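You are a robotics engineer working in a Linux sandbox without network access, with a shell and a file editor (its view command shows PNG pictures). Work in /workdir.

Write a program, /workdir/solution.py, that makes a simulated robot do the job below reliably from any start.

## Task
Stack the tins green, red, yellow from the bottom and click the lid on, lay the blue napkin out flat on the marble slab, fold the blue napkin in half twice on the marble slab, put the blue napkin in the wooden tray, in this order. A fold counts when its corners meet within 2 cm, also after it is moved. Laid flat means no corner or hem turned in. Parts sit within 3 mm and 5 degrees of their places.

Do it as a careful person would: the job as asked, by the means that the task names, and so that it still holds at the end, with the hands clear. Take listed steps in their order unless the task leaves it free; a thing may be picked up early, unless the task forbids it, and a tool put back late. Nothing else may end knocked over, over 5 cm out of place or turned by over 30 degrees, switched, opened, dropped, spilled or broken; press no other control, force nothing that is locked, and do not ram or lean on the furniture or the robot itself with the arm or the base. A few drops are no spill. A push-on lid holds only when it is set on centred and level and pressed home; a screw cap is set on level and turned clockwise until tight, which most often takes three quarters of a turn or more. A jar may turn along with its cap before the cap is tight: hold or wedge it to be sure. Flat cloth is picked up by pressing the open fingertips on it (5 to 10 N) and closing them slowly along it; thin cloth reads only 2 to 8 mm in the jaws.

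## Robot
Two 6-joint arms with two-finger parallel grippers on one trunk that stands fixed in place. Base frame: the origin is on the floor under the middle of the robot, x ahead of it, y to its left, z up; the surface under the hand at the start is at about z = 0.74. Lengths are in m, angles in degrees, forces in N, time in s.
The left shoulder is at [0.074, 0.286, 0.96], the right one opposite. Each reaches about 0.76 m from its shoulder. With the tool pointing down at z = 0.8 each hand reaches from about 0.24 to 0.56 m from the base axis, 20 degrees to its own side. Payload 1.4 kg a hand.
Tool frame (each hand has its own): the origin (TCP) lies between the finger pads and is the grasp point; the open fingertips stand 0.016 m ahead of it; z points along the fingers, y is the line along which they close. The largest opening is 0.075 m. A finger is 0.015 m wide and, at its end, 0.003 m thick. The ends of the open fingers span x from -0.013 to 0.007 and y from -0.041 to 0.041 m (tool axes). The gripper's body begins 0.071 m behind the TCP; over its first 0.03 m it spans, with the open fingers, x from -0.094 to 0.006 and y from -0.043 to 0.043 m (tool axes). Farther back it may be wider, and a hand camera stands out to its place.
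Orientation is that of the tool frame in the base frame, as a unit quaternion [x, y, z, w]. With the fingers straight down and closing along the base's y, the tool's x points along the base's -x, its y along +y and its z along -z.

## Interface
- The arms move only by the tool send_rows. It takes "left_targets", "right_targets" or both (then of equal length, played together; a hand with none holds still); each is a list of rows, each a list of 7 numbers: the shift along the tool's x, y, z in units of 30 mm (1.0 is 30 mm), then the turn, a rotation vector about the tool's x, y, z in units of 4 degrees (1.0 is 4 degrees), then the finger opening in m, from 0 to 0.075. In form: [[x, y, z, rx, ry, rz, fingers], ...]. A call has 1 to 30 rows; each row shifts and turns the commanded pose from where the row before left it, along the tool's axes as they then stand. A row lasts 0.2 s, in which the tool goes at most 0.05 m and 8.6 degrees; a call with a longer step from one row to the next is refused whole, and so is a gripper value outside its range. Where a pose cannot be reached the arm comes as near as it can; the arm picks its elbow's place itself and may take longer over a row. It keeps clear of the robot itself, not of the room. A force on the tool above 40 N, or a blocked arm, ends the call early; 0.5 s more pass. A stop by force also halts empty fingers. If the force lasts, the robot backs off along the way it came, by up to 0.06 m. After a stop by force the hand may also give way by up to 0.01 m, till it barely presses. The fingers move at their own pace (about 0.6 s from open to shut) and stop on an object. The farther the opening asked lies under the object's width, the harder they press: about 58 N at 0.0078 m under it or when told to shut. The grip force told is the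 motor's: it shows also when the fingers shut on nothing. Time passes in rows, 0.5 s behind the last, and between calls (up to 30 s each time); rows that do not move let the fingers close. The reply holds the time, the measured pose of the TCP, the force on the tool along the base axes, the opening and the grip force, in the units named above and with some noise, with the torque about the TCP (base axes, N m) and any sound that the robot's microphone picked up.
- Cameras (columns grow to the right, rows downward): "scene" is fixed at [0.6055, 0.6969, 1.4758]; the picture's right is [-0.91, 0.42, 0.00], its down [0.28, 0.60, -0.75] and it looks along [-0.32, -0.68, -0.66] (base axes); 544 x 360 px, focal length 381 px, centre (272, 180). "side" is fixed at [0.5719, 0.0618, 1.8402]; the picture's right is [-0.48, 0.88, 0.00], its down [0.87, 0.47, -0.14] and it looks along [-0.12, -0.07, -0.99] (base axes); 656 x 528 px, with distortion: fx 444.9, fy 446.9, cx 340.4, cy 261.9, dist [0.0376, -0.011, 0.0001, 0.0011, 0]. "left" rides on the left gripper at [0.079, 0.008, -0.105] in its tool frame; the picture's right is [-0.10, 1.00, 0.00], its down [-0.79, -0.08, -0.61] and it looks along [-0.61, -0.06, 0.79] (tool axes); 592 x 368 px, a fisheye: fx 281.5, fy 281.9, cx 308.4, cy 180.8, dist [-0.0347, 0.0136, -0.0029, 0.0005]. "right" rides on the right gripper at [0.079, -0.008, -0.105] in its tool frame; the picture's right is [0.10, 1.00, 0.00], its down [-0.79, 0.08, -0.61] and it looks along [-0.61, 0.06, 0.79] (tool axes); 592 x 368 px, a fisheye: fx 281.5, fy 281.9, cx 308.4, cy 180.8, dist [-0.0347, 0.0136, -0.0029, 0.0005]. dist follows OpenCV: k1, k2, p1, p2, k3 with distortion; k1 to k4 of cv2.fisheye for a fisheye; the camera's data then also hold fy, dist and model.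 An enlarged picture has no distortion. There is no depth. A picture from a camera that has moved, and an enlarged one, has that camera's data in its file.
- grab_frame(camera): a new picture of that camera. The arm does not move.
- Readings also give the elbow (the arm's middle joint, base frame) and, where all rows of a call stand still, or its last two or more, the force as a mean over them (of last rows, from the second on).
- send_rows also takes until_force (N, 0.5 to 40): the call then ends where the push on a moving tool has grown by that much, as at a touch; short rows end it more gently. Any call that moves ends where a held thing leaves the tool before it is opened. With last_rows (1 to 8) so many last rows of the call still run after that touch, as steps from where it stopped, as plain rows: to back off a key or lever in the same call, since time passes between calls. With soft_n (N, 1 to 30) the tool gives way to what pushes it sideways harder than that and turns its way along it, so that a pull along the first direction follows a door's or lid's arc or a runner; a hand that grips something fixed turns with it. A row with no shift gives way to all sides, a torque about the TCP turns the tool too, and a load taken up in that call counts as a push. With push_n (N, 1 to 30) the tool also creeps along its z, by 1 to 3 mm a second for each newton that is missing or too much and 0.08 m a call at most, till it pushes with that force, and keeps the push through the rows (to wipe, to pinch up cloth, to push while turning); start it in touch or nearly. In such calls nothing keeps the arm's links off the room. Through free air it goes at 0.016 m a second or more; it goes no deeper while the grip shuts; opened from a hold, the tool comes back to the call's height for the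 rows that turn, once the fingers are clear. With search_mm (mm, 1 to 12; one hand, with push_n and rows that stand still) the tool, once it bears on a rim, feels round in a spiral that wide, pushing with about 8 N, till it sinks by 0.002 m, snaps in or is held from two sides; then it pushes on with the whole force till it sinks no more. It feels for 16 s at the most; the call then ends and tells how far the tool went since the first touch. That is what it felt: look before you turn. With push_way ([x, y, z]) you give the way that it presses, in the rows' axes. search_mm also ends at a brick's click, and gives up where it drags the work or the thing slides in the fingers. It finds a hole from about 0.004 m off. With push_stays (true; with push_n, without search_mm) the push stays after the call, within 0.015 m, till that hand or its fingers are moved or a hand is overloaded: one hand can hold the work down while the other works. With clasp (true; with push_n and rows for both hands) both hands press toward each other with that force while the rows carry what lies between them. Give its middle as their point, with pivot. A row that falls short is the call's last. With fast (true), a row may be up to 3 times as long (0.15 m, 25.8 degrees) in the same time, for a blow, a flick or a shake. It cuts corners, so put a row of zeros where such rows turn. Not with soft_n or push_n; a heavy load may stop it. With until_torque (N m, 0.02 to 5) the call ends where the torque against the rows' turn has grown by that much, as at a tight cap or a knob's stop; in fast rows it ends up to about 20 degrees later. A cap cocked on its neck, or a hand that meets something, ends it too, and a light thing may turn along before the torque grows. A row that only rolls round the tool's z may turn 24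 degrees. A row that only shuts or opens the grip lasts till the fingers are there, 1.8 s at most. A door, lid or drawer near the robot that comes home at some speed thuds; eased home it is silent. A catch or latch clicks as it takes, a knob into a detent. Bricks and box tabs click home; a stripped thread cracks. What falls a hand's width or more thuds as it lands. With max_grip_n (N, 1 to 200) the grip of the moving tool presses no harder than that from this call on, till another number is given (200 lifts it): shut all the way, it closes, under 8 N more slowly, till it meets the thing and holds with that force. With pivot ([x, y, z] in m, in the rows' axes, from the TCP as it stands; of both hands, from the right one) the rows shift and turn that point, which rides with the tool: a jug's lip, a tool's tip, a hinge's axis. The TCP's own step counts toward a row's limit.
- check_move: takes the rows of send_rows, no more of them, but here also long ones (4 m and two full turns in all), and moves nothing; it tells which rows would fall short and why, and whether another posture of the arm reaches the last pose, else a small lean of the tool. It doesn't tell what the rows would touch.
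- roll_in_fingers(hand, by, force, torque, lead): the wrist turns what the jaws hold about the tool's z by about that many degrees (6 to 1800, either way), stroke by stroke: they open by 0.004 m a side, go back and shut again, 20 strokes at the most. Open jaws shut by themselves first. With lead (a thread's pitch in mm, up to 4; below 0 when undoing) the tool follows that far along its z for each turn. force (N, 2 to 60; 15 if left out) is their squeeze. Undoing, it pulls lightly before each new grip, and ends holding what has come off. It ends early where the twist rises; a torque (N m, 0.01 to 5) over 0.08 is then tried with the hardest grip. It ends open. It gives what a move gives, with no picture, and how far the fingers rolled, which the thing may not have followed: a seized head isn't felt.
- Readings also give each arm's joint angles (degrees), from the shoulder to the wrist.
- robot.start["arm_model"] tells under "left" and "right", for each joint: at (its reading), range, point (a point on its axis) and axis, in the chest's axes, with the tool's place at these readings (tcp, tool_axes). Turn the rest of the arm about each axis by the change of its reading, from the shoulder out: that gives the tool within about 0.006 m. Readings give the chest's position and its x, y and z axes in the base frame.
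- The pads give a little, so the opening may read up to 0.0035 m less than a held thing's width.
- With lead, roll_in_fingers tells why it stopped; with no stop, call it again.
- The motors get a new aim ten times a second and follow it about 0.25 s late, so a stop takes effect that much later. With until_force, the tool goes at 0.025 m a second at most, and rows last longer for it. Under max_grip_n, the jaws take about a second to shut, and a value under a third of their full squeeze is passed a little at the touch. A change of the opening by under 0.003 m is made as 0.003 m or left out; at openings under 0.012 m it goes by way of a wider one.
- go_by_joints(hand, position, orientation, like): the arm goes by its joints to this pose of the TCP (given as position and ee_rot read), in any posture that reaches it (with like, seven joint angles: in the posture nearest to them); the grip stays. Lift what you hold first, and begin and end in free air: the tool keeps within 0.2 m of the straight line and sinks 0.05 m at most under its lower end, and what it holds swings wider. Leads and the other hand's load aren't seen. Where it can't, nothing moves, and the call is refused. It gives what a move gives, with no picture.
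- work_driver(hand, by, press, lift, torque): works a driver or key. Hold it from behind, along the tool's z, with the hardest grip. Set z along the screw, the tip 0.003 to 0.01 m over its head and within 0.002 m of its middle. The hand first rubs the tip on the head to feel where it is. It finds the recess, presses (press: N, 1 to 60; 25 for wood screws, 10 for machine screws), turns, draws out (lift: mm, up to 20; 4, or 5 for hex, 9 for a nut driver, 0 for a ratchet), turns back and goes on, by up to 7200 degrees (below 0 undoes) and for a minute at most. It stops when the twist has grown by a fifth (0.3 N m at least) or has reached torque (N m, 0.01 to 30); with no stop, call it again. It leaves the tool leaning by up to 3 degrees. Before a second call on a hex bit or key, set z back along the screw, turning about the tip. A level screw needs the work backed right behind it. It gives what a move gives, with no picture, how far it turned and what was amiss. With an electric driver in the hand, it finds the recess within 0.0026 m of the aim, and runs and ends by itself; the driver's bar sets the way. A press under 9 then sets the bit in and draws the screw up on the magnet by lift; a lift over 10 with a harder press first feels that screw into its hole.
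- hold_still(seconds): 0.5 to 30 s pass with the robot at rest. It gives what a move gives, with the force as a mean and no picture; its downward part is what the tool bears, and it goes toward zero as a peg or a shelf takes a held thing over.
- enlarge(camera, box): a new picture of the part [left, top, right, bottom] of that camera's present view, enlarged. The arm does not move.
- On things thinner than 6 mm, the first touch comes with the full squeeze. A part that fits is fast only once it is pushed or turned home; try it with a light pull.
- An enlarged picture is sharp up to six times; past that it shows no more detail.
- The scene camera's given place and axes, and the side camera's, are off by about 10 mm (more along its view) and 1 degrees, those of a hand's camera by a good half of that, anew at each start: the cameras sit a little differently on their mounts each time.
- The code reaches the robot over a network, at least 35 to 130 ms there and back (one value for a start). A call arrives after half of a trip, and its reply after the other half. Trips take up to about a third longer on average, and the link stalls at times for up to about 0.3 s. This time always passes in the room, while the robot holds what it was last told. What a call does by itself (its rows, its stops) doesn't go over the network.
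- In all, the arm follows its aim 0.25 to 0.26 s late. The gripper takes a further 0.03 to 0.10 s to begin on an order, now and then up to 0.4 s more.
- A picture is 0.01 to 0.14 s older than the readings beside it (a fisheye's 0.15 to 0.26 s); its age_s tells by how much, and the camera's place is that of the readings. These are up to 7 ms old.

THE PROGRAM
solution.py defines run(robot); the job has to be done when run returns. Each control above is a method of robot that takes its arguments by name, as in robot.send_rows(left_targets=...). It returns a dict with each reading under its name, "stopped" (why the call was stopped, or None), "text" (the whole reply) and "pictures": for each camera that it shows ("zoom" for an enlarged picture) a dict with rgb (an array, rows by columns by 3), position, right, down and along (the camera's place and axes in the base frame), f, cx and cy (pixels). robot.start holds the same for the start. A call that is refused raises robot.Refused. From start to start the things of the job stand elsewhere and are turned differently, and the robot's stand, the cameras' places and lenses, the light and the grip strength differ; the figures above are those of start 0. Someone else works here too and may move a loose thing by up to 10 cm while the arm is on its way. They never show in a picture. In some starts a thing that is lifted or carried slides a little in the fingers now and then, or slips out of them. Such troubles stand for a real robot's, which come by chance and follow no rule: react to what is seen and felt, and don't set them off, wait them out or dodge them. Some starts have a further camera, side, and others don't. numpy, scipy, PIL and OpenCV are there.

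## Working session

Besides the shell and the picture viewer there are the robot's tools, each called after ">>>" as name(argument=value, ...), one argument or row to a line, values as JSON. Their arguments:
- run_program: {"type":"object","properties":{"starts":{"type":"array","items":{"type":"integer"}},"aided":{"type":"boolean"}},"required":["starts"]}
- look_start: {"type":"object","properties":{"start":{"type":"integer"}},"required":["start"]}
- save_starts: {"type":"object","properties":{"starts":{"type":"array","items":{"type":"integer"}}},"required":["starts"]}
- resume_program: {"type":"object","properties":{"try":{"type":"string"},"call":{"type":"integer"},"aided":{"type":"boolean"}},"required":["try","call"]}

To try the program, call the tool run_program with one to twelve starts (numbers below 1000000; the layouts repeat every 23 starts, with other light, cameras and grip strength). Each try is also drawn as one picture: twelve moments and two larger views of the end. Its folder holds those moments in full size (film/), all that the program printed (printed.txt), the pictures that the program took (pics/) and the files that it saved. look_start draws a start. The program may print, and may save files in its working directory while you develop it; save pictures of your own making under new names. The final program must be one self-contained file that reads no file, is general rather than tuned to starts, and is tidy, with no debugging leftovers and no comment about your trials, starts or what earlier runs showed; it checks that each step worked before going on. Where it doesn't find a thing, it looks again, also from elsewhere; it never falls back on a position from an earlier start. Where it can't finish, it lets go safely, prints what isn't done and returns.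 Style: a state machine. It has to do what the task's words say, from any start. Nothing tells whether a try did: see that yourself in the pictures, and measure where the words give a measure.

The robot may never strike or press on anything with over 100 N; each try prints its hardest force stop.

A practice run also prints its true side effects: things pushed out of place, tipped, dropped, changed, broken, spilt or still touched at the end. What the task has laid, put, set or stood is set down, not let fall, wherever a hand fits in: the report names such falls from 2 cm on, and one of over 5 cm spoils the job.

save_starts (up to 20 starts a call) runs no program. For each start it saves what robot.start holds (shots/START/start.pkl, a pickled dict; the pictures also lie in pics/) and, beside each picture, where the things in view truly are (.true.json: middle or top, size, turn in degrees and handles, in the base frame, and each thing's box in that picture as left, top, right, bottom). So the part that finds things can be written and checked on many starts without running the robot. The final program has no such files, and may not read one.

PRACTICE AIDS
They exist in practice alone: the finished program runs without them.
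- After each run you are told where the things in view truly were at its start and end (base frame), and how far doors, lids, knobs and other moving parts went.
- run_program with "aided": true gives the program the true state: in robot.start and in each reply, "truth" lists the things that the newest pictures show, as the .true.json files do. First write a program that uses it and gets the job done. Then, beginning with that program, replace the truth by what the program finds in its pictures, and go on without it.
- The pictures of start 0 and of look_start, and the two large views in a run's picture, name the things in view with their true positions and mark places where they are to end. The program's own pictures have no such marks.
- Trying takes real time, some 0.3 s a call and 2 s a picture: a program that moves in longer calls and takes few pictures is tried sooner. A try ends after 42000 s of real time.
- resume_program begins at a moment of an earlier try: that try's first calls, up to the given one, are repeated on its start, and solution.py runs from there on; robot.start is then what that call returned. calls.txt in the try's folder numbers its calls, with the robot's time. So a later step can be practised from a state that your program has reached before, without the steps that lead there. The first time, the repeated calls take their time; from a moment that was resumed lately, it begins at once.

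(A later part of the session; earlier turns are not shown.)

```bash
cd /workdir && cat src/c_rig.py
```

```text
# ---------------------------------------------------------------- the arms

# Balls that wrap the hand: x, y, z from the shut fingertips, the share of the opening that adds to y, and the radius.
HAND_BALLS = np.array([[x, side * y, z, side / 2, radius]
                       for x, y, z, radius in [(-0.003, 0.001, -0.012, 0.012), (-0.014, 0.003, -0.042, 0.021),
                                               (-0.015, 0.008, -0.078, 0.025), (-0.07, 0.008, -0.078, 0.025)]
                       for side in (-1, 1)] + [[0.083, 0, -0.128, 0, 0.025], [-0.044, 0, -0.11, 0, 0.05]])
ARM_RADII = np.r_[HAND_BALLS[:, 4], 0.045, 0.045, 0.05, 0.045, 0.045, 0.055, 0.045, 0.045, 0.055]
OPEN_FINGERTIPS = np.array([[0.0064, -0.039, -0.001], [0.0064, 0.039, -0.001]])
FINGER_SHAPE = np.array([[0.009, -0.002, 0.002], [0.009, 0.006, 0.002], [-0.008, -0.002, 0.002],
                         [-0.06, -0.002, -0.085], [0.004, -0.002, -0.085], [0.004, 0.03, -0.085]])
PALM_SHAPE = np.array(list(itertools.product((-0.094, 0.008), (-0.046, 0.046), (-0.08, -0.117))))


class Arm:
    """One arm: its readings, what it was last told, and how its true pose differs from the read one."""

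    # Spreads of the calibrated errors: joint zeros, sag per N m, the camera's mount and the arm's.
    SPREAD = np.r_[np.radians([0.6, 0.6, 0.6, 3, 2.5, 3]), np.radians([0.01, 0.04, 0.04, 0.3, 0.3, 0.3]),
                   [0.008] * 3, np.radians([0.5] * 3), [0.004] * 3, np.radians([0.3, 1.0, 0.1])]
    SAG = np.radians([0, 0.14, 0, 0.35, 0.7, 0])
    PLAY = np.radians(0.12)

    def __init__(self, name, start):
        self.name = name
        chest = pose(np.array(start["chest axes"]).T, start["chest position"])
        self.chain = Chain(start["arm_model"][name], chest)
        self.lens = View(start["pictures"][name])
        self.mount = inverse(self.chain.tool) @ self.lens.frame
        self.errors = np.zeros(len(self.SPREAD))
        self.play = np.zeros(6)
        self.balance = np.ones(3, np.float32)
        self.read(start)
        self.aim = self.angles
        self.jaw = self.opening

    def read(self, reply):
        axes = Rotation.from_quat(reply[self.name + "_ee_rot"]).as_matrix()
        self.angles = self.chain.solve(pose(axes, reply[self.name + "_position"] + TIP_AHEAD * axes[:, 2]))[0]
        self.opening = float(np.clip(reply[self.name + "_opening"], 0, JAW_OPEN))
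        self.squeeze = reply[self.name + "_finger_force"]
        self.force = np.array(reply.get(self.name + "_mean force", reply[self.name + "_wrist_force"]))

    def _bend(self, angles, errors):
        """True minus read joint angles."""
        hand = self.chain.forward(angles) @ np.array([-0.04, 0, -0.12, 1])
        return errors[:6] + (self.SAG + errors[6:12]) * self.chain.torques(angles, hand[..., :3], -10 * UP)

    def _stand(self, errors):
        """How the whole arm is displaced; the readings are about right in the home posture."""
        home = self.chain.forward(self.chain.home + self._bend(self.chain.home, errors))
        return shifted(small_pose(errors[18:]), self.chain.tool[:3, 3]) @ pose(np.eye(3), -home[:3, 3])

    def true_pose(self, angles, errors=None, play=None):
        errors = self.errors if errors is None else errors
        bent = angles + self._bend(angles, errors) + (self.play if play is None else play)
        return self._stand(errors) @ self.chain.forward(bent)

    def camera_in_hand(self, errors=None):
        errors = self.errors if errors is None else errors
        return self.mount @ small_pose(errors[12:18])

    def solve(self, target):
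        """The joint readings at which the hand truly has a pose, and the degrees of room there."""
        angles, room = self.chain.solve(inverse(self._stand(self.errors)) @ target)
        angles = angles - self._bend(angles, self.errors) - self.play
        return angles, np.minimum(self.chain.solve(self.chain.forward(angles))[1], room + 2)

    @property
    def pose(self):
        return self.true_pose(self.angles)

    @property
    def tip(self):
        return self.pose[:3, 3]

    def outward(self, point):
        return bearing(point - self.chain.foot)

    def distance(self, point):
        return norm(level(point - self.chain.foot))

    def balls(self, angles, opening=None):
        """The middles of balls with ARM_RADII that wrap the arm, from the fingertips to the shoulder."""
        points, axes = self.chain.joints(angles)
        shoulder, elbow, knuckle, wrist = np.moveaxis(points[..., 1:5, :], -2, 0)
        motor = wrist - 0.06 * self.chain.signs[4] * axes[..., 4, :]
        limbs = np.stack([motor, wrist, *np.linspace(knuckle, elbow, 4), *np.linspace(elbow, shoulder, 4)[1:]], -2)
        hand = HAND_BALLS[:, :3] + HAND_BALLS[:, 3:4] * [0, self.opening if opening is None else opening, 0]
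        return np.concatenate([apply(self.true_pose(angles), hand), limbs], -2)


class Rig:
    """Both arms with their cameras, and what they have to keep clear of."""

    def __init__(self, robot):
        self.robot = robot
        self.arms = self.left, self.right = [Arm(name, robot.start) for name in HANDS]
        self.slab = None
        self.posts = {"mast": (2 * UP, 0.04)}
        self.sounds = ""
        self.random = np.random.default_rng(0)

    def other(self, arm):
        return self.right if arm is self.left else self.left

    def nearer(self, point):
        return min(self.arms, key=lambda arm: arm.distance(point))

    @property
    def table(self):
        return TABLE_HEIGHT if self.slab is None else self.slab.centre[2] - SLAB_THICKNESS

    def on_surface(self, points):
        return at_height(points, self.table + SLAB_THICKNESS * (self.slab.beyond(level(points)) < 0))

    # ------------------------------------------------------------ keeping clear

    def clearance(self, arm, angles, opening=JAW_OPEN, ignore=(), other_balls=None):
        """The least distance of the arm from the table, the robot and the upright things in posts."""
        balls, other = arm.balls(angles, opening), self.other(arm)
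        others = other.balls(other.angles) if other_balls is None else other_balls
        hand, both_radii = slice(len(HAND_BALLS)), ARM_RADII[:, None] + ARM_RADII
        trunk_edge = arm.chain.foot + [0.08, 0, -0.02]
        gaps = [(balls[..., 4:, 2] - ARM_RADII[4:]).min(-1) - self.table,
                (norm(balls[..., None, :] - others[..., None, :, :]) - both_radii).min((-1, -2)),
                (norm(balls[..., hand, None, :] - balls[..., None, -3:, :]) - both_radii[hand, -3:]).min((-1, -2)) - 0.015,
                (norm(np.maximum(balls - trunk_edge, 0)[..., ::2]) - ARM_RADII)[..., :-3].min(-1)]
        for name, (top, radius) in self.posts.items():
            if name not in ignore:
                beside, above = norm(level(balls - top)) - radius, balls[..., 2] - top[2]
                gaps.append((np.hypot(np.maximum(beside, 0), np.maximum(above, 0)) - ARM_RADII).min(-1))
        return np.min(gaps, axis=0)

    def strain(self, arm, targets, opening, ignore=(), other_balls=None):
        """A cost for poses: small in easy reach, infinite out of reach or too close to something."""
        angles, room = arm.solve(targets)
        clear = self.clearance(arm, angles, opening, ignore, other_balls)
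        cost = np.maximum(12 - room, 0) / 12 + np.maximum(0.025 - clear, 0) / 0.025
        return np.where((room > 2) & (clear > 0.004), cost, np.inf)

    # ------------------------------------------------------------ moving

    def note(self, reply):
        for arm in self.arms:
            arm.read(reply)
        self.sounds += " ".join(line for line in reply["text"].splitlines() if line.startswith("heard"))

    def wait(self, seconds=0.5):
        self.note(self.robot.hold_still(seconds=seconds))

    def send(self, tracks, jaws=None):
        """Plays one list of joint aims per arm, a row each."""
        rows = {}
        for arm, track in tracks.items():
            poses = arm.chain.forward(np.array([arm.aim, *track])) @ pose(np.eye(3), -TIP_AHEAD * UP)
            steps = inverse(poses[:-1]) @ poses[1:]
            openings = np.broadcast_to((jaws or {}).get(arm, arm.jaw), len(track))
            rows[arm] = np.c_[steps[:, :3, 3] / 0.03, np.degrees(rotvec_of(steps[:, :3, :3])) / 4, openings]
        for first in range(0, len(track), 30):
            reply = self.robot.send_rows(**{arm.name + "_targets": rows[arm][first:first + 30].tolist() for arm in rows})
            self.note(reply)
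            for arm, track in tracks.items():
                arm.aim, arm.jaw = track[:first + 30][-1], rows[arm][:first + 30][-1, 6]
            if reply["stopped"] or "out of reach" in reply["text"]:
                for arm in tracks:
                    arm.aim = arm.angles
                raise Setback(f"the arm was stopped: {reply['stopped'] or 'out of reach'}")

    def swing(self, goals, pace=0.045):
        """Moves arms straight in joint space."""
        count = 1
        while True:
            tracks = {arm: np.linspace(arm.aim, goal, count + 1) for arm, goal in goals.items()}
            steps = [gap(arm.chain.forward(track[:-1]), arm.chain.forward(track[1:])) for arm, track in tracks.items()]
            excess = max(max(way.max() / pace, angle.max() / 8) for way, angle in steps)
            if excess <= 1:
                return self.send({arm: track[1:] for arm, track in tracks.items()})
            count = int(np.ceil(count * excess))

    def follow(self, routes, pace=0.03):
        """Moves hands together along straight lines through lists of poses; pace is in metres a row."""
        routes = {arm: np.array([arm.pose, *route]) for arm, route in routes.items()}
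        needs = [np.maximum(way / pace, angle / 7) for way, angle in (gap(r[:-1], r[1:]) for r in routes.values())]
        counts = np.maximum(np.ceil(np.max(needs, axis=0)), 1).astype(int)
        tracks = {}
        for arm, route in routes.items():
            poses = np.concatenate([blend(a, b, np.arange(1, n + 1) / n) for a, b, n in zip(route, route[1:], counts)])
            angles, room = arm.solve(poses)
            if room.min() < -12:
                raise Setback(f"the {arm.name} arm cannot follow its way")
            tracks[arm] = np.clip(angles, *arm.chain.limits.T)
        self.send(tracks)

    def go(self, arm, target, pace=0.03):
        self.follow({arm: [target]}, pace)

    def travel(self, arm, target, opening=JAW_OPEN):
        """Takes an empty hand to a pose, by a detour if something is in the way."""
        goal, widest = arm.solve(target)[0], max(opening, arm.opening)
        arm.jaw = opening
        need = min(0.025, self.clearance(arm, np.array([arm.angles, goal]), widest).min() - 0.003)
        if self.clearance(arm, np.linspace(arm.angles, goal, 25), widest).min() < need:
            middle = (arm.angles + goal) / 2
            vias = middle + self.random.normal(size=(200, 6)) * np.linspace(0.1, 0.6, 200)[:, None]
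            vias = vias[arm.chain.solve(arm.chain.forward(vias))[1] > 3]
            ways = np.concatenate([np.linspace(arm.angles, vias, 14), np.linspace(vias, goal, 14)])
            clear = self.clearance(arm, ways, widest).min(0)
            if clear.max() < min(need, 0.003):
                raise Setback(f"no free way for the {arm.name} arm")
            self.swing({arm: vias[np.argmax(np.minimum(clear, need) - 0.002 * norm(vias - middle))]})
        self.swing({arm: goal})

    def settle(self, targets, within=0.001, tries=8):
        """Nudges the aims until the joints' friction and sag no longer keep the hands off their poses."""
        for _ in range(tries):
            aims = {}
            for arm, target in targets.items():
                way, angle = gap(arm.pose, target)
                if way > within or angle > 1.0:
                    aims[arm] = arm.aim + np.clip(arm.solve(target)[0] - arm.angles, -0.03, 0.03)
            if not aims:
                break
            self.swing(aims)

    def press(self, forces, rows=2):
        """Shifts the aims so that the soft joints add these forces at the fingertips."""
        self.send({arm: np.linspace(arm.aim, arm.aim + arm.chain.torques(arm.angles, arm.tip, force) / JOINT_STIFFNESS, rows + 1)[1:]
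                   for arm, force in forces.items()})

    def set_jaws(self, openings):
        self.send({arm: [arm.aim] for arm in openings}, openings)

    def rest_pose(self, arm):
        side = np.sign(arm.chain.foot[1])
        return hand_pose(at_height(arm.chain.foot + 0.27 * heading(0.7 * side), 1.03), 0.7 * side, 0.4)

    def rest(self, arm):
        if gap(arm.pose, self.rest_pose(arm))[0] > 0.03:
            self.travel(arm, self.rest_pose(arm))

    # ------------------------------------------------------------ looking

    def sight(self, arm, poses, points):
        """Which points the camera would see, past its open fingers and the other arm, from hand poses."""
        cameras = poses @ arm.camera_in_hand()
        local = apply(inverse(cameras), points)
        across, down = np.moveaxis(local[..., :2] / np.maximum(local[..., 2:], 1e-3), -1, 0)
        past_fingers = (down < -0.16 + 0.7 * np.clip(np.abs(across) - 0.35, 0, 0.6)) | ((np.abs(across) < 0.18) & (down < 0.2))
        other = self.other(arm)
        eyes = cameras[..., None, :3, 3]
        balls = other.balls(other.angles) - eyes
        rays = unit(points - eyes)
        along = np.maximum(rays @ np.swapaxes(balls, -1, -2), 0)
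        past_arm = (norm(balls)[..., None, :] ** 2 - along ** 2 > ARM_RADII ** 2)[..., 2:].all(-1)
        return past_fingers & past_arm & (np.abs(across) < 1.0) & (down > -1.05)

    def lookouts(self, arm, middle, heights, count=6000):
        """Reachable, clear hand poses around a point, and their joint angles."""
        random = self.random.uniform
        swing = arm.outward(middle) + random(-0.7, 0.7, count)
        tips = at_height(arm.chain.foot + random(0.15, 0.62, (count, 1)) * heading(swing), self.table + random(*heights, count))
        poses = hand_pose(tips, swing + random(-1.8, 1.8, count), random(0, 0.9, count), swing + random(-1.2, 1.2, count))
        poses = poses[(arm.chain.solve(poses)[1] > 7) & (tips[:, 0] > 0.24) & (np.abs(swing) < 1.2)]
        angles = arm.solve(poses)[0]
        clear = self.clearance(arm, angles) > 0.03
        return poses[clear], angles[clear]

    def go_look(self, arm, points, away_from=None):
        """Takes an open hand to where its camera looks steeply on the points, and returns that view."""
        middle = points.mean(0)
        poses, angles = self.lookouts(arm, middle, (0.14, 0.45))
        eyes = (poses @ arm.camera_in_hand())[:, :3, 3]
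        score = (4 * self.sight(arm, poses, points).mean(1) + 2 * unit(eyes[:, None] - points)[..., 2].mean(1)
                 - 0.05 * np.abs(angles - arm.angles).max(1))
        if away_from is not None:
            score += 3 * np.minimum(norm(eyes - away_from), 0.2)
        self.travel(arm, poses[score.argmax()])
        return self.look(arm, points)

    def snapshot(self, arm, points):
        """An enlarged picture from a hand's camera that takes in the points, with the robot masked out."""
        self.wait()
        lens = arm.lens
        lens.frame = arm.pose @ arm.camera_in_hand()
        pixels = np.clip(lens.project(points), [60, 0], lens.size - [60, 0])
        low = np.minimum(pixels.min(0), lens.size - 100)
        box = np.r_[low, np.maximum(pixels.max(0), low + [100, 40])]
        view = View(self.robot.enlarge(camera=arm.name, box=[int(v) for v in box])["pictures"]["zoom"])
        view.frame = lens.frame
        view.rgb *= arm.balance
        view.cover(apply(arm.pose, PALM_SHAPE))
        for side in (-1, 1):
            view.cover(apply(arm.pose, (FINGER_SHAPE + [0, arm.opening / 2, 0]) * [1, side, 1]))
        other = self.other(arm)
        for middle, radius in zip(other.balls(other.angles), ARM_RADII):
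            view.cover(middle + ring(0, radius) @ turn_onto(UP, middle - view.eye).T)
        return view

    def register(self, arm, view, spread, doubts):
        """Corrects a view's pose, and the arm's play with it, by the slab's edges; returns those edges."""
        def camera(play):
            return arm.true_pose(arm.angles, play=play) @ arm.camera_in_hand()

        for doubt in doubts:
            edges = slab_edges(view, self.slab, doubt)
            arm.play = least_squares(lambda play: np.r_[edge_misfit(camera(play), edges, self.slab), play / spread],
                                     np.zeros(6), loss="soft_l1", x_scale=0.01).x
            view.frame = camera(arm.play)
        return edges

    def look(self, arm, points):
        arm.play = np.zeros(6)
        view = self.snapshot(arm, points)
        self.register(arm, view, Arm.PLAY, [0.02])
        return view

    # ------------------------------------------------------------ calibrating

    def locate_slab(self):
        """Finds the slab roughly, from the hands' present places or else from others."""
        for swing in (None, 0.0, -0.6, 0.6):
            if swing is not None:
                self.swing({arm: arm.solve(hand_pose(at_height(arm.chain.foot + 0.27 * heading(swing), 1.0), swing, 0.25))[0]
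                            for arm in self.arms})
            cameras = HANDS + ("scene",)
            views = [View(self.robot.grab_frame(camera=name)["pictures"][name]) for name in cameras]
            score, slab = max((find_slab(view) for view in views), key=lambda found: found[0])
            if score > 0.45:
                self.slab = slab
                return
        raise Setback("the marble slab is not in sight")

    def measure_fingertips(self, arm):
        """Holds the open fingers in front of the slab and returns the rays to their tips."""
        poses, angles = self.lookouts(arm, self.slab.centre, (0.12, 0.2))
        eyes = (poses @ arm.camera_in_hand())[:, None, :3, 3]
        rays = unit(apply(poses, OPEN_FINGERTIPS) - eyes)
        behind = eyes + rays * (self.slab.centre[2] - eyes[..., 2:]) / np.minimum(rays[..., 2:], -0.01)
        order = np.argsort(self.slab.beyond(behind).max(1) + 0.02 * np.abs(angles - arm.angles).max(1))
        for choice in order[:40:10]:
            self.travel(arm, poses[choice])
            tips = apply(arm.pose, OPEN_FINGERTIPS)
            view = self.snapshot(arm, apply(arm.pose, ring(0, 0.058)))
            rays = find_fingertips(view, view.project(tips))
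            if rays is not None:
                return rays
        raise Setback(f"the {arm.name} fingertips cannot be made out")

    def sight_slab(self, arm, count=10):
        """Views the slab from postures that differ much; returns joint angles, view and edge rays for each."""
        outline = self.slab.outline(8)
        poses, angles = self.lookouts(arm, self.slab.centre, (0.12, 0.35))
        seen = self.sight(arm, poses, outline).mean(1)
        good = seen >= min(0.6, np.percentile(seen, 90))
        poses, angles, chosen = poses[good], angles[good], [seen[good].argmax()]
        weights = np.array([2, 2, 1.5, 2, 2, 0.7])
        while len(chosen) < count:
            chosen.append(norm((angles[:, None] - angles[chosen]) * weights).min(1).argmax())
        sightings = []
        while chosen:
            nearest = min(chosen, key=lambda i: np.abs(angles[i] - arm.angles).max())
            chosen.remove(nearest)
            self.travel(arm, poses[nearest])
            view = self.snapshot(arm, Square(self.slab.centre, self.slab.yaw, SLAB_SIDE + 0.08).outline(4))
            edges = self.register(arm, view, 0.06, [0.13, 0.05, 0.012])
            arm.play = np.zeros(6)
            if len(set(edges[:, 0])) >= 3:
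                sightings.append((arm.angles, view, edges))
        if len(sightings) < 6:
            raise Setback(f"the {arm.name} camera saw too little of the slab")
        return list(zip(*sightings))

    def calibrate(self):
        """Fits both arms' errors and the slab's place to views of the slab and of the fingertips."""
        angles, views, edges, tips = {}, {}, {}, {}
        for arm in self.arms:
            self.rest(self.other(arm))
            angles[arm], views[arm], edges[arm] = self.sight_slab(arm)
            tips[arm] = self.measure_fingertips(arm)
        spread = np.r_[0.05, 0.05, 0.003, 0.1, Arm.SPREAD, Arm.SPREAD]

        def unpack(values):
            values = values * spread
            slab = Square(self.slab.centre + values[:3], self.slab.yaw + values[3], SLAB_SIDE)
            return slab, dict(zip(self.arms, values[4:].reshape(2, -1)))

        def cameras(arm, errors):
            return arm.true_pose(np.array(angles[arm]), errors[arm]) @ arm.camera_in_hand(errors[arm])

        def misfit(values):
            slab, errors = unpack(values)
            parts = [values]
            for arm in self.arms:
                rays = unit(apply(inverse(arm.camera_in_hand(errors[arm])), OPEN_FINGERTIPS))
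                parts.append((rays - tips[arm]).ravel() / 0.002)
                parts += [edge_misfit(camera, seen, slab) / 2 for camera, seen in zip(cameras(arm, errors), edges[arm])]
            return np.concatenate(parts)

        values = np.zeros(len(spread))
        for doubt in (0.015, 0.006, 0.004):
            values = least_squares(misfit, values, loss="soft_l1", max_nfev=25, ftol=1e-4).x
            slab, errors = unpack(values)
            for arm in self.arms:
                for view, camera in zip(views[arm], cameras(arm, errors)):
                    view.frame = camera
                edges[arm] = [slab_edges(view, slab, doubt) for view in views[arm]]
        if np.median(np.abs(misfit(values))) > 0.7 or min(sum(map(len, edges[arm])) for arm in self.arms) < 500:
            raise Setback("the views of the slab do not agree")
        self.slab = slab
        for arm in self.arms:
            arm.errors = errors[arm]
            arm.balance = arm.balance * white_balance(views[arm], slab)
```

```bash
cd /workdir && cat src/b2_tiffin.py src/d_tiffin.py src/f_job.py
```

```text
# ---------------------------------------------------------------- seeing the tiffin

def wall_colours(rgb):
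    """Which pixels have the colour of each tin's wall."""
    red, green, blue = np.moveaxis(rgb + 1, -1, 0)
    return {"green": (green > 1.02 * red) & (green > 1.15 * blue),
            "red": (green < 0.42 * red) & (red > 50),
            "yellow": (blue < 0.29 * red) & (green > 0.56 * red) & (green < 0.95 * red) & (red > 70)}


def edge_strength(rgb):
    """How sharply the colour changes along scans; changes of hue count more than those of light."""
    logs = np.log(rgb + 12)
    return 5 * norm(ndimage.gaussian_filter1d(logs - 0.6 * logs.mean(-1, keepdims=True), 1.5, axis=1, order=1))


def greyness(rgb):
    return np.clip(2.5 - np.ptp(np.log(rgb + 12), axis=-1) / 0.35, 0, 1) * ~wall_colours(rgb)["green"]


def bead_response(rgb):
    """How well each place on outward scans fits the middle of a tin's steel bead."""
    half = round(BEAD_RADIUS / SCAN_STEP)
    edges = np.sqrt(edge_strength(rgb))
    both = (np.roll(edges, half, 1) + np.roll(edges, -half, 1)) / 2
    return (both * ndimage.uniform_filter1d(greyness(rgb), 2 * half - 3, axis=1)) ** 2


def lid_edge_response(rgb):
    """How well each place on outward scans fits the edge of the grey lid."""
    return edge_strength(rgb) * np.roll(greyness(rgb), 5, 1)


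def fit_circle(view, guess, radius, response, doubt, loose):
    """Fits a circle that lies within doubt of the origin of a frame; returns its frame and the share of it found.

    loose gives how far the circle may be off in height (m) and in tilt (radians).
    """
    spokes = ring(0, 1.0, 120)
    offsets = np.arange(-doubt - 0.008, doubt + 0.008, SCAN_STEP)
    eye = apply(inverse(guess), view.eye)
    slant = np.hypot(1, (spokes @ eye - radius) / eye[2])

    def scan(frame):
        points = apply(frame, spokes[:, None] * (radius + slant[:, None] * offsets)[..., None])
        shown = ndimage.minimum_filter1d(view.shows(points), 17, axis=1)
        return points, np.tanh(response(view.sample(points))) * shown

    shifts = Plan(np.zeros(3), doubt, 0.0007).points.reshape(-1, 3)
    shifts = shifts[norm(shifts) <= doubt]
    along = shifts @ spokes.T
    crossings = along + np.sqrt(radius ** 2 - norm(shifts)[:, None] ** 2 + along ** 2)
    votes = ndimage.gaussian_filter1d(np.sqrt(scan(guess)[1]), 2 + 500 * loose[0], axis=1)
    totals = votes[np.arange(len(spokes)), np.searchsorted(offsets, (crossings - radius) / slant)].sum(1)
    values = np.r_[shifts[totals.argmax()], 0, 0]
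    spread = np.array([1, 1, loose[0], loose[1], loose[1]])

    def misses(values, points):
        back = inverse(guess @ small_pose(np.r_[values, 0]))
        origin = apply(back, view.eye)
        rays = apply(back, points) - origin
        return norm(origin - rays * origin[2] / rays[:, 2:]) - radius

    for window in (0.004, 0.0025, 0.002):
        points, scores = scan(guess @ small_pose(np.r_[values, 0]))
        scores *= np.abs(offsets) < window
        points = points[np.arange(len(spokes)), scores.argmax(1)][scores.max(1) > 0.07]
        values = least_squares(lambda v: np.r_[tamed(misses(v, points), window / 5) / 0.0004, 2 * v / spread], values).x
    return guess @ small_pose(np.r_[values, 0]), np.sum(np.abs(misses(values, points)) < 0.0005) / len(spokes)


def fit_part(view, name, guess, doubt=0.012, loose=(0.001, 0.005)):
    """Fits a tin's rim or the lid's edge."""
    if name == "lid":
        return fit_circle(view, guess, LID_RADIUS, lid_edge_response, doubt, loose)
    return fit_circle(view, guess, RIM_RADIUS, bead_response, doubt, loose)


def ring_mean(image, plan, inner, outer):
    distance = norm(Plan(np.zeros(3), np.ceil(outer / plan.cell) * plan.cell, plan.cell).points)
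    kernel = (distance >= inner) & (distance <= outer)
    return cv2.filter2D(image.astype(np.float32), -1, kernel / kernel.sum())


def part_candidates(view, name, around):
    """Up to three places on the level of around where a part's rim may have its middle, the likeliest first."""
    plan = Plan(around + (KNOB_HEIGHT - 0.005 if name == "lid" else -0.01) * UP, 0.4, 0.002)
    rgb, shown = view.sample(plan.points), view.shows(plan.points)
    if name == "lid":
        grey = shown & (rgb.min(-1) > 0.55 * rgb.max(-1))
        light = np.log(rgb.mean(-1) + 12)
        knob = ring_mean(light, plan, 0.018, 0.04) - ring_mean(light, plan, 0, 0.01)
        score = (np.clip(knob / 0.6, 0, 1) * ring_mean(grey, plan, 0, 0.04) * ring_mean(shown, plan, 0, 0.016) ** 4
                 * ring_mean(rgb.max(-1) > 70, plan, 0.05, 0.06) * ring_mean(rgb.max(-1) < 110, plan, 0, 0.01))
    else:
        score = 3 * ring_mean(wall_colours(rgb)[name] & shown, plan, RIM_RADIUS - 0.005, RIM_RADIUS + 0.002)
    for _ in range(3):
        if score.max() < 0.2:
            break
        place = plan.best(score)
        score[norm(plan.points - place) < 0.03] = 0
        yield at_height(place, around[2])


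def is_part(view, name, rim):
    """Whether a circle with this frame has the part's dark knob or coloured wall."""
    if name == "lid":
        knob, dome = (view.sample(apply(rim, ring(z * UP, radius, 30))) for z, radius in ((0.013, 0.009), (0, 0.036)))
        return np.percentile(knob, 40) < 0.7 * np.median(dome) and np.median(dome[:, 2] - dome[:, 0]) < 12
    points = apply(rim, ring(-0.008 * UP, RIM_RADIUS, 90))
    votes = {colour: np.mean(match & view.shows(points)) for colour, match in wall_colours(view.sample(points)).items()}
    return votes[name] == max(votes.values()) > 0.1


# ---------------------------------------------------------------- handling the tiffin

PARTS = ("green", "red", "yellow", "lid")


class Tiffin:
    """The tins and the lid: where they are, how far the stack has got, and how they are moved."""

    def __init__(self, rig):
        self.rig = rig
        self.places = {}
        self.stack = [PARTS[0]]
        self.carrier, self.load, self.grip, self.origin = None, None, None, None

    @property
    def next(self):
        return (*PARTS, None)[len(self.stack)]

    @staticmethod
    def own_height(name):
        return LID_HEIGHT if name == "lid" else RIM_HEIGHT

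    def resting(self, name, spot):
        """Where a part's rim is if the part, or the stack that it tops, stands at a spot."""
        tiers = self.stack.index(name) if name in self.stack else 0
        return self.rig.on_surface(spot) + (self.own_height(name) + tiers * TIN_PITCH) * UP

    def seat(self, name):
        """Where the rim of the next part belongs."""
        return self.places[self.stack[-1]] + (LID_PITCH if name == "lid" else TIN_PITCH) * UP

    def record(self, name, place):
        self.places[name] = place
        self.rig.posts[name] = (place + 0.004 * UP, LID_RADIUS)
        if name == "lid":
            self.rig.posts["knob"] = (place + KNOB_HEIGHT * UP, 0.013)

    def forget(self, name):
        self.places.pop(name, None)
        for post in (name, "knob") if name == "lid" else (name,):
            self.rig.posts.pop(post, None)

    # ------------------------------------------------------------ finding

    def spot(self, view, name, around):
        """Looks for a part in a view and records where it is."""
        guesses = [self.resting(name, place) for place in part_candidates(view, name, self.resting(name, around))]
        if name == self.next and self.stack[-1] in self.places:
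            guesses.insert(0, self.seat(name))
        fits = [fit_part(view, name, pose(np.eye(3), guess), 0.016, (0.002, 0.02)) for guess in guesses]
        fits = [(rim, found) for rim, found in fits if found > 0.4 and is_part(view, name, rim)]
        if fits:
            self.record(name, max(fits, key=lambda fit: fit[1])[0][:3, 3])
        return bool(fits)

    def survey(self):
        """Finds the top of the stack and the loose parts: where they were last seen, then all round the slab."""
        rig, missing = self.rig, list(PARTS[len(self.stack) - 1:])
        zones = [(name, self.places[name]) for name in missing if name in self.places]
        zones += [(None, rig.slab.centre + [x, y, 0]) for x, far in ((-0.1, 0.3), (-0.05, 0.15), (-0.1, 0.42), (0.03, 0.33))
                  for y in (far, -far)]
        for sought, zone in zones:
            if missing and sought in missing + [None]:
                arm = rig.nearer(zone)
                rig.rest(rig.other(arm))
                view = rig.go_look(arm, disc(zone, 0.19))
                missing = [name for name in missing if not self.spot(view, name, zone)]
                if self.next not in missing and self.stack[-1] in missing and self.is_on_stack(self.next):
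                    missing.remove(self.stack[-1])
        if missing:
            raise Setback("not in sight: " + ", ".join(missing))

    def is_on_stack(self, name):
        return self.stack[-1] in self.places and norm(self.places[name] - self.seat(name)) < 0.025

    def refind(self, arm, name):
        """Measures a part from close by, where it is expected; returns the frame of its rim."""
        view = self.rig.look(arm, ring(self.places[name], 0.075))
        rim, found = fit_part(view, name, pose(np.eye(3), self.places[name]), 0.02, (0.004, 0.06))
        if found < 0.35 or not is_part(view, name, rim):
            raise Setback(f"the {name} part is not where it was")
        self.record(name, rim[:3, 3])
        return rim

    # ------------------------------------------------------------ planning

    def holds(self, arm, name, grip, place, opening=0.04):
        """Hand poses all round a part's axis that hold it at a place, and their costs."""
        yaws = np.radians(np.arange(-100, 101, 10))
        poses = pose(yawed(arm.outward(place) + yaws), place) @ inverse(grip)
        own = (name, "knob") if name == "lid" else (name,)
        costs = sum(self.rig.strain(arm, shifted(poses, lift * UP), opening, own) for lift in (0, 0.045))
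        return poses, costs + 0.3 * yaws ** 2

    def best_hold(self, arm, name, grip, place):
        poses, costs = self.holds(arm, name, grip, place)
        return poses[costs.argmin()], costs.min()

    def best_grip(self, arm, name, start, goal):
        """The part's pose in the hand that suits both ends of a way best, and its cost."""
        bites = [[0, 0, KNOB_HEIGHT - 0.012]] if name == "lid" else [[0, side * RIM_RADIUS, -0.014] for side in (-1, 1)]
        options = []
        for bite, tilt in itertools.product(bites, np.radians([0, 10, 20, 30])):
            grip = shifted(inverse(hand_pose(bite, 0.0, tilt)), [-0.003, 0, 0])
            cost = sum(self.best_hold(arm, name, grip, place)[1] for place in (start, goal))
            options.append((grip, cost + 2 * (tilt - 0.17) ** 2))
        return min(options, key=lambda option: option[1])

    def plan(self, name):
        """The arm, grip and goal for a part's next trip: onto the stack, or to where the other arm can take over."""
        rig, start, seat = self.rig, self.places[name], self.seat(name)
        builder = rig.nearer(seat)
        for arm in rig.arms:
            rig.rest(arm)
        grip, cost = self.best_grip(builder, name, start, seat)
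        trips = [(cost - 1.5, builder, grip, seat)]
        if cost > 1.5:
            helper = rig.other(builder)
            spots = [self.resting(name, spot) for spot in Plan([0.35, 0, 0], 0.12, 0.02).points.reshape(-1, 3)]
            spots += list(Plan(self.resting(name, rig.slab.centre), 0.12, 0.04).points.reshape(-1, 3))
            spots = [spot for spot in spots if rig.slab.beyond(spot) < -0.06 and self.is_free(name, spot, 0.12)]
            for spot in sorted(spots, key=lambda spot: max(arm.distance(spot) for arm in rig.arms))[:12:4]:
                grip, cost = self.best_grip(helper, name, start, spot)
                trips.append((cost + self.best_grip(builder, name, spot, seat)[1], helper, grip, spot))
        cost, *trip = min(trips, key=lambda trip: trip[0])
        if np.isinf(cost):
            raise Setback(f"the {name} part is out of reach")
        return trip

    def is_free(self, name, spot, room):
        return all(norm(level(spot - place)) > room for other, place in self.places.items() if other != name)

    # ------------------------------------------------------------ moving a part

    def pick_up(self, arm, name, grip):
        rig = self.rig
        hold = self.best_hold(arm, name, grip, self.places[name])[0]
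        rig.travel(arm, shifted(hold, 0.06 * UP), 0.046 if name == "lid" else 0.03)
        for lift in (0.04, 0.025):
            rig.go(arm, shifted(hold, lift * UP))
            hold = shifted(hold, self.refind(arm, name)[:3, 3] - (hold @ grip)[:3, 3])
        rig.go(arm, hold, 0.012)
        rig.settle({arm: hold}, 0.0012)
        rig.set_jaws({arm: 0.0})
        self.carrier, self.load, self.grip, self.origin = arm, name, grip, self.places[name]
        self.forget(name)
        rig.go(arm, shifted(hold, 0.018 * UP), 0.008)
        self.check_grip()

    def check_grip(self):
        """Measures how the carried part sits in the hand; returns the view."""
        arm, name = self.carrier, self.load
        view = self.rig.look(arm, ring(self.held[:3, 3], 0.07))
        rim, found = fit_part(view, name, self.held, 0.012, (0.004, 0.12))
        if found < 0.35:
            rim, found = fit_part(view, name, rim, 0.012, (0.004, 0.12))
        if found < 0.35 or gap(rim, self.held)[0] > 0.012:
            raise Setback(f"the {name} part does not sit in the hand")
        self.grip = inverse(arm.pose) @ rim
        return view

    @property
    def held(self):
        return self.carrier.pose @ self.grip

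    def hand_for(self, place, yaw=None):
        """The hand pose that holds the carried part level at a place."""
        return pose(yawed(bearing(self.held[:3, 0]) if yaw is None else yaw), place) @ inverse(self.grip)

    def carry(self, goal):
        """Takes the part to just over a goal, low above whatever it passes."""
        rig, arm, name = self.rig, self.carrier, self.load
        start = self.held[:3, 3]
        end_yaw = bearing((self.best_hold(arm, name, self.grip, goal)[0] @ self.grip)[:3, 0])
        rolls = wrap(np.array([bearing(self.held[:3, 0]), end_yaw]) - arm.outward(np.array([start, goal])))
        way = np.linspace(start, goal, 25)
        floor = np.where(rig.slab.beyond(way) < 0.06, rig.slab.centre[2], rig.table)
        for top, radius in (post for other, post in rig.posts.items() if other != "mast"):
            floor = np.where(norm(level(way - top)) < radius + 0.06, np.maximum(floor, top[2]), floor)
        way[:, 2] = (floor - 2 * norm(level(way[:, None] - way))).max(1) + self.own_height(name) + 0.012
        route = self.hand_for(way, arm.outward(way) + np.linspace(*rolls, len(way)))
        for _ in range(12):
            tight = rig.clearance(arm, arm.solve(route)[0], arm.opening) < 0.008
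            route[1:-1, 2, 3] += 0.01 * ndimage.maximum_filter1d(tight[1:-1], 3)
        rig.follow({arm: route}, 0.025)

    def aim_at_stack(self):
        """Brings the carried part over the stack's top, both seen in the same pictures."""
        rig, arm, base = self.rig, self.carrier, self.stack[-1]
        for doubt in (0.015, 0.005):
            rig.settle({arm: self.hand_for(self.seat(self.load) + 0.022 * UP)}, 0.0015)
            rim, found = fit_part(self.check_grip(), base, pose(np.eye(3), self.places[base]), doubt, (0.001, 0.003))
            if found < 0.16:
                raise Setback("the stack is not where it was")
            self.record(base, rim[:3, 3])

    def lower(self, goal):
        """Lowers the carried part, level and in small checked steps, till it rests at the goal."""
        rig, arm, yaw = self.rig, self.carrier, bearing(self.held[:3, 0])
        rig.settle({arm: self.hand_for(goal + 0.011 * UP, yaw)}, 0.001, 3)
        self.check_grip()
        for lift, tries in ((0.009, 5), (0.006, 3), (0.003, 2), (-0.002, 1)):
            rig.settle({arm: self.hand_for(goal + lift * UP, yaw)}, 0.0008, tries)

    def press_home(self):
        """Presses the part onto the stack: a tin lightly, the lid till it snaps in."""
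        rig, arm = self.rig, self.carrier
        relaxed = arm.aim
        rig.press({arm: -4 * UP})
        for _ in range(10):
            if self.load == "lid" and not self.has_snapped() and norm(arm.force) < 33:
                rig.press({arm: -4 * UP})
        rig.swing({arm: relaxed}, 0.015)

    def has_snapped(self):
        return "snap" in self.rig.sounds or "click" in self.rig.sounds

    def let_go(self):
        rig, arm = self.rig, self.carrier
        self.carrier = None
        rig.set_jaws({arm: arm.opening + 0.024})
        rig.go(arm, shifted(arm.pose, 0.04 * UP), 0.012)

    def put_back(self):
        """Sets a part that is still in the hand down where it came from."""
        if self.carrier is None:
            return
        try:
            if self.carrier.opening > 0.0015:
                if norm(level(self.held[:3, 3] - self.origin)) > 0.02:
                    self.carry(self.origin)
                self.rig.go(self.carrier, self.hand_for(self.origin), 0.008)
        finally:
            self.record(self.load, self.held[:3, 3])
            self.let_go()

    def move_next(self):
        """Takes the next part one trip further, and counts it to the stack if it is then seated there."""
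        name = self.next
        arm, grip, goal = self.plan(name)
        onto_stack = np.allclose(goal, self.seat(name))
        if onto_stack and not self.is_on_stack(name):
            self.check_stack(arm)
        self.pick_up(arm, name, grip)
        self.carry(self.seat(name) if onto_stack else goal)
        if onto_stack:
            self.aim_at_stack()
            goal, self.rig.sounds = self.seat(name), ""
        self.lower(goal)
        if onto_stack:
            self.press_home()
        self.record(name, goal)
        if name == "lid" and onto_stack and self.has_snapped():
            self.stack.append(name)
        self.let_go()
        rim = self.refind(arm, name)
        if name != "lid" and onto_stack and norm(rim[:2, 2]) < 0.04 and rim[2, 3] < goal[2] + 0.0045:
            self.stack.append(name)

    def check_stack(self, arm):
        """Measures the stack's top from close by."""
        base = self.stack[-1]
        grip = inverse(hand_pose(0.04 * UP, 0.0, 0.2))
        self.rig.travel(arm, self.best_hold(arm, base, grip, self.places[base])[0])
        self.refind(arm, base)


# ---------------------------------------------------------------- the job

class Job:
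    """The state machine: each state is a method that returns the name of the next one."""

    def __init__(self, robot):
        self.rig = Rig(robot)
        self.tiffin = Tiffin(self.rig)
        self.state = "calibrate"
        self.visits = collections.Counter()

    def calibrate(self):
        self.rig.locate_slab()
        self.rig.calibrate()
        return "find_parts"

    def find_parts(self):
        if self.tiffin.next is None:
            return "find_napkin"
        self.tiffin.survey()
        return "move_part"

    def move_part(self):
        self.tiffin.move_next()
        return "move_part" if self.tiffin.next else "find_napkin"

    def find_napkin(self):
        for arm in self.rig.arms:
            self.rig.rest(arm)
        return "done"

    def make_safe(self):
        self.tiffin.put_back()

    def step(self):
        try:
            self.state = getattr(self, self.state)()
        except (Setback, self.rig.robot.Refused) as setback:
            self.note(setback)
            self.state = {"calibrate": "calibrate", "find_napkin": "done"}.get(self.state, "find_parts")
            with contextlib.suppress(Setback, self.rig.robot.Refused):
                self.make_safe()

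    def note(self, setback):
        pass

    def run(self):
        while self.state != "done" and self.visits[self.state] < (12 if self.state == "move_part" else 5):
            self.visits[self.state] += 1
            self.step()


def run(robot):
    Job(robot).run()
```

```bash
cd /workdir && cat dev/hooks.py dev/jobhooks.py dev/lib.py dev/mkexp.sh dev/v.py dev/m.py dev/logs.sh dev/ed.py; ls exp runs | head -80
```

```text
# ================================================================ DEV HOOKS
import pickle, time, os, traceback, copy
np.set_printoptions(precision=4, suppress=True, linewidth=180)
_lf = open('log.txt', 'a') if '/runs/' in os.getcwd() else None
class Spy:
    def __init__(s, robot, n=0):
        s._r=robot; s.n=n; s.start=robot.start; s.Refused=robot.Refused; s.truth={}; s.t=robot.start.get('time',0); s.see(robot.start); s.t0=time.time(); print(time.strftime('%H:%M:%S'),file=_lf)
    def see(s,r):
        for t in r.get('truth') or []: s.truth[t['name']]=t
        s.t=r.get('time',s.t); s.last=r
    def __getattr__(s, name):
        f=getattr(s._r,name)
        def call(**k):
            s.n+=1; r=f(**k); s.see(r)
            extra=[l for l in r['text'].splitlines() if not l.startswith(('time','left_','right_','chest','taken')) and 'f, cx' not in l and 'joints allow' not in l]
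            if extra or r['stopped']: log('  REPLY',name,r['stopped'],extra,r.get('left_joint angles'),r.get('right_joint angles'))
            return r
        return call
SPY=None; SHOTS=[]
def log(*a): print(f'[{SPY.n} {SPY.t:.0f}s {time.time()-SPY.t0:.0f}r]' if SPY else '',*a,file=_lf,flush=True)
def keep(view,tag='',**k):
    v=copy.copy(view); v.rgb=view.rgb.clip(0,255).astype(np.uint8)
    os.makedirs('v',exist_ok=True); pickle.dump(dict(view=v.__dict__,tag=tag,n=SPY.n,truth=copy.deepcopy(SPY.truth),**k),open(f'v/{SPY.n:04d}.pkl','wb'))
def _wrap(cls,name,after):
    f=getattr(cls,name)
    def g(self,*a,**k):
        r=f(self,*a,**k); after(self,r,*a,**k); return r
    setattr(cls,name,g)
_keep=lambda rig,v,arm,*a,**k: keep(v,arm.name,hand=arm.pose,opening=arm.opening,slab=rig.slab.__dict__)
_wrap(Rig,'snapshot',_keep); _wrap(Rig,'look',_keep)
_FIX={}
def fixed(cam,c,r,tag=''):
    if cam not in _FIX: _FIX[cam]=View(SPY.grab_frame(camera=cam)['pictures'][cam])
    v=_FIX[cam]; px=v.project(np.array(c)+r*np.r_[np.eye(3),-np.eye(3)])
    box=np.clip(np.r_[px.min(0),px.max(0)],0,np.r_[v.size,v.size]).round().astype(int).tolist()
    try: keep(View(SPY.enlarge(camera=cam,box=box)['pictures']['zoom']),cam+' '+str(tag))
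    except SPY.Refused as e: log('refused',e)
def tru(n): return [t for k,t in SPY.truth.items() if n in k][0]
def rel(a,b):
    try: return ((np.array(tru(a)['centre'])-tru(b)['centre'])*1e3).round(1),tru(a)['tilt']
    except Exception: return ''
def _cg(t,v): h=t.held; log('  grip',t.load,(t.grip[:3,3]*1e3).round(1),'tilt',np.degrees(h[:2,2]).round(1),'open',t.carrier.opening)
_wrap(Tiffin,'check_grip',_cg)
_wrap(Tiffin,'plan',lambda t,r,n:log('PLAN',n,r[0].name,r[2]))
_wrap(Tiffin,'aim_at_stack',lambda t,r:log('  aimed',rel(t.load,t.stack[-1]),((t.held[:3,3]-t.places[t.stack[-1]])*1e3).round(1)))
_wrap(Tiffin,'refind',lambda t,r,a,n:log('  refind',n,r[:3,3],np.degrees(r[:2,2]).round(1)))
Job.note=lambda j,e:log('SETBACK',j.state,repr(e),[f.name for f in traceback.extract_tb(e.__traceback__) if f.name!='g'][1:])
def checkpoint(job):
    r=job.rig.robot; job.rig.robot=None; os.makedirs('ck',exist_ok=True)
    class P(pickle.Pickler):
        def persistent_id(s,o): return o.__name__ if isinstance(o,type) and globals().get(o.__name__) is o and o.__module__==Job.__module__ else None
    with open(f'ck/{SPY.n:04d}.pkl','wb') as f: P(f).dump((job,SPY.truth))
    job.rig.robot=r
def restore(robot,run,n):
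    global SPY
    class U(pickle.Unpickler):
        def persistent_load(s,name): return globals()[name]
    job,truth=U(open(f'/workdir/runs/{run}/ck/{n:04d}.pkl','rb')).load()
    SPY=job.rig.robot=Spy(robot,n); SPY.truth={**truth,**SPY.truth}
    return job
_wrap(Job,'step',lambda j,r:(log('STATE ->',j.state),checkpoint(j)))
RESUME=None
def main(job): job.run()
def run(robot):
    global SPY
    if RESUME: job=restore(robot,*RESUME)
    else: SPY=Spy(robot); job=Job(SPY)
    try: main(job)
    except Exception: log(traceback.format_exc())
    log('END')
import sys,glob,pickle,os
sys.path.insert(0,'/workdir/dev')
from mont import *
for _f in sorted(glob.glob('/workdir/src/*.py')): exec(compile(open(_f).read(),_f,'exec'))
np.set_printoptions(precision=4, suppress=True, linewidth=180)
def lv(f):
    d=pickle.load(open(f,'rb')); v=View.__new__(View); v.__dict__=d['view']; v.rgb=v.rgb.astype(np.float32); d['v']=v
    if 'slab' in d: d['slab']=Square(**d['slab'])
    return d
def rundir(r): return sorted(glob.glob(f'/workdir/runs/{r}')+glob.glob(f'/workdir/runs/{r}_*'))[0]
def views(r,lo=0,hi=99999): return [lv(f) for f in sorted(glob.glob(rundir(r)+'/v/*.pkl')) if lo<=int(os.path.basename(f)[:4])<=hi]
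def u8(a): return np.ascontiguousarray(np.clip(a,0,255).astype(np.uint8))
#!/bin/bash
cd /workdir; cat "$@" > solution.py; python3 -m py_compile solution.py
#!/usr/bin/env python3
# v.py run lo hi [cols size tagfilter]
from lib import *
a=sys.argv[1:]
vs=views(a[0],int(a[1]),int(a[2])); cols=int(a[3]) if len(a)>3 else 4; sz=int(a[4]) if len(a)>4 else 400
if len(a)>5: vs=[d for d in vs if any(t in d['tag'] for t in a[5].split(','))]
print(len(vs)); save('v',montage([label(u8(d['v'].rgb),f"{d['n']} {d['tag']}") for d in vs],cols,sz,sz))
#!/usr/bin/env python3
# montage of files: m.py out cols w h files...
import sys,cv2,os
sys.path.insert(0,'/workdir/dev')
from mont import *
out,cols,w,h=sys.argv[1],*map(int,sys.argv[2:5])
save(out,montage([label(cv2.imread(f)[...,::-1],os.path.basename(f)[:-4]) for f in sys.argv[5:]],cols,w,h))
#!/bin/bash
# logs.sh RUN [grep pattern] [width]
for d in /workdir/runs/$1*; do echo "== $(basename $d)"; grep -v "^    \|^$\|Traceback" $d/log.txt | grep -E "${2:-.}" | cut -c1-${3:-170}; done
def ed(f,*pairs):
    f='/workdir/'+f; s=open(f).read()
    for a,b in zip(pairs[::2],pairs[1::2]):
        assert s.count(a)==1,(s.count(a),a)
        s=s.replace(a,b)
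    open(f,'w').write(s)
exp:
c1.py
c2.py
c3.py
c4.py
cal3.py
cal4.py
calib.py
geom0.py
ident.py
lib0.py
probe.py
t1.py
view0.py

runs:
003_start0
004_start1
004_start13
004_start16
005_start1
006_start1
007_start1
008_start1
009_start1
009_start2
009_start6
010_start17
010_start7
011_start1
011_start17
011_start7
012_start0
012_start10
012_start13
012_start17
012_start2
012_start20
012_start4
012_start7
013_start0
013_start11
013_start13
013_start16
013_start20
013_start4
014_start1
014_start7
015_start1
015_start11
015_start17
015_start20
015_start4
015_start7
```

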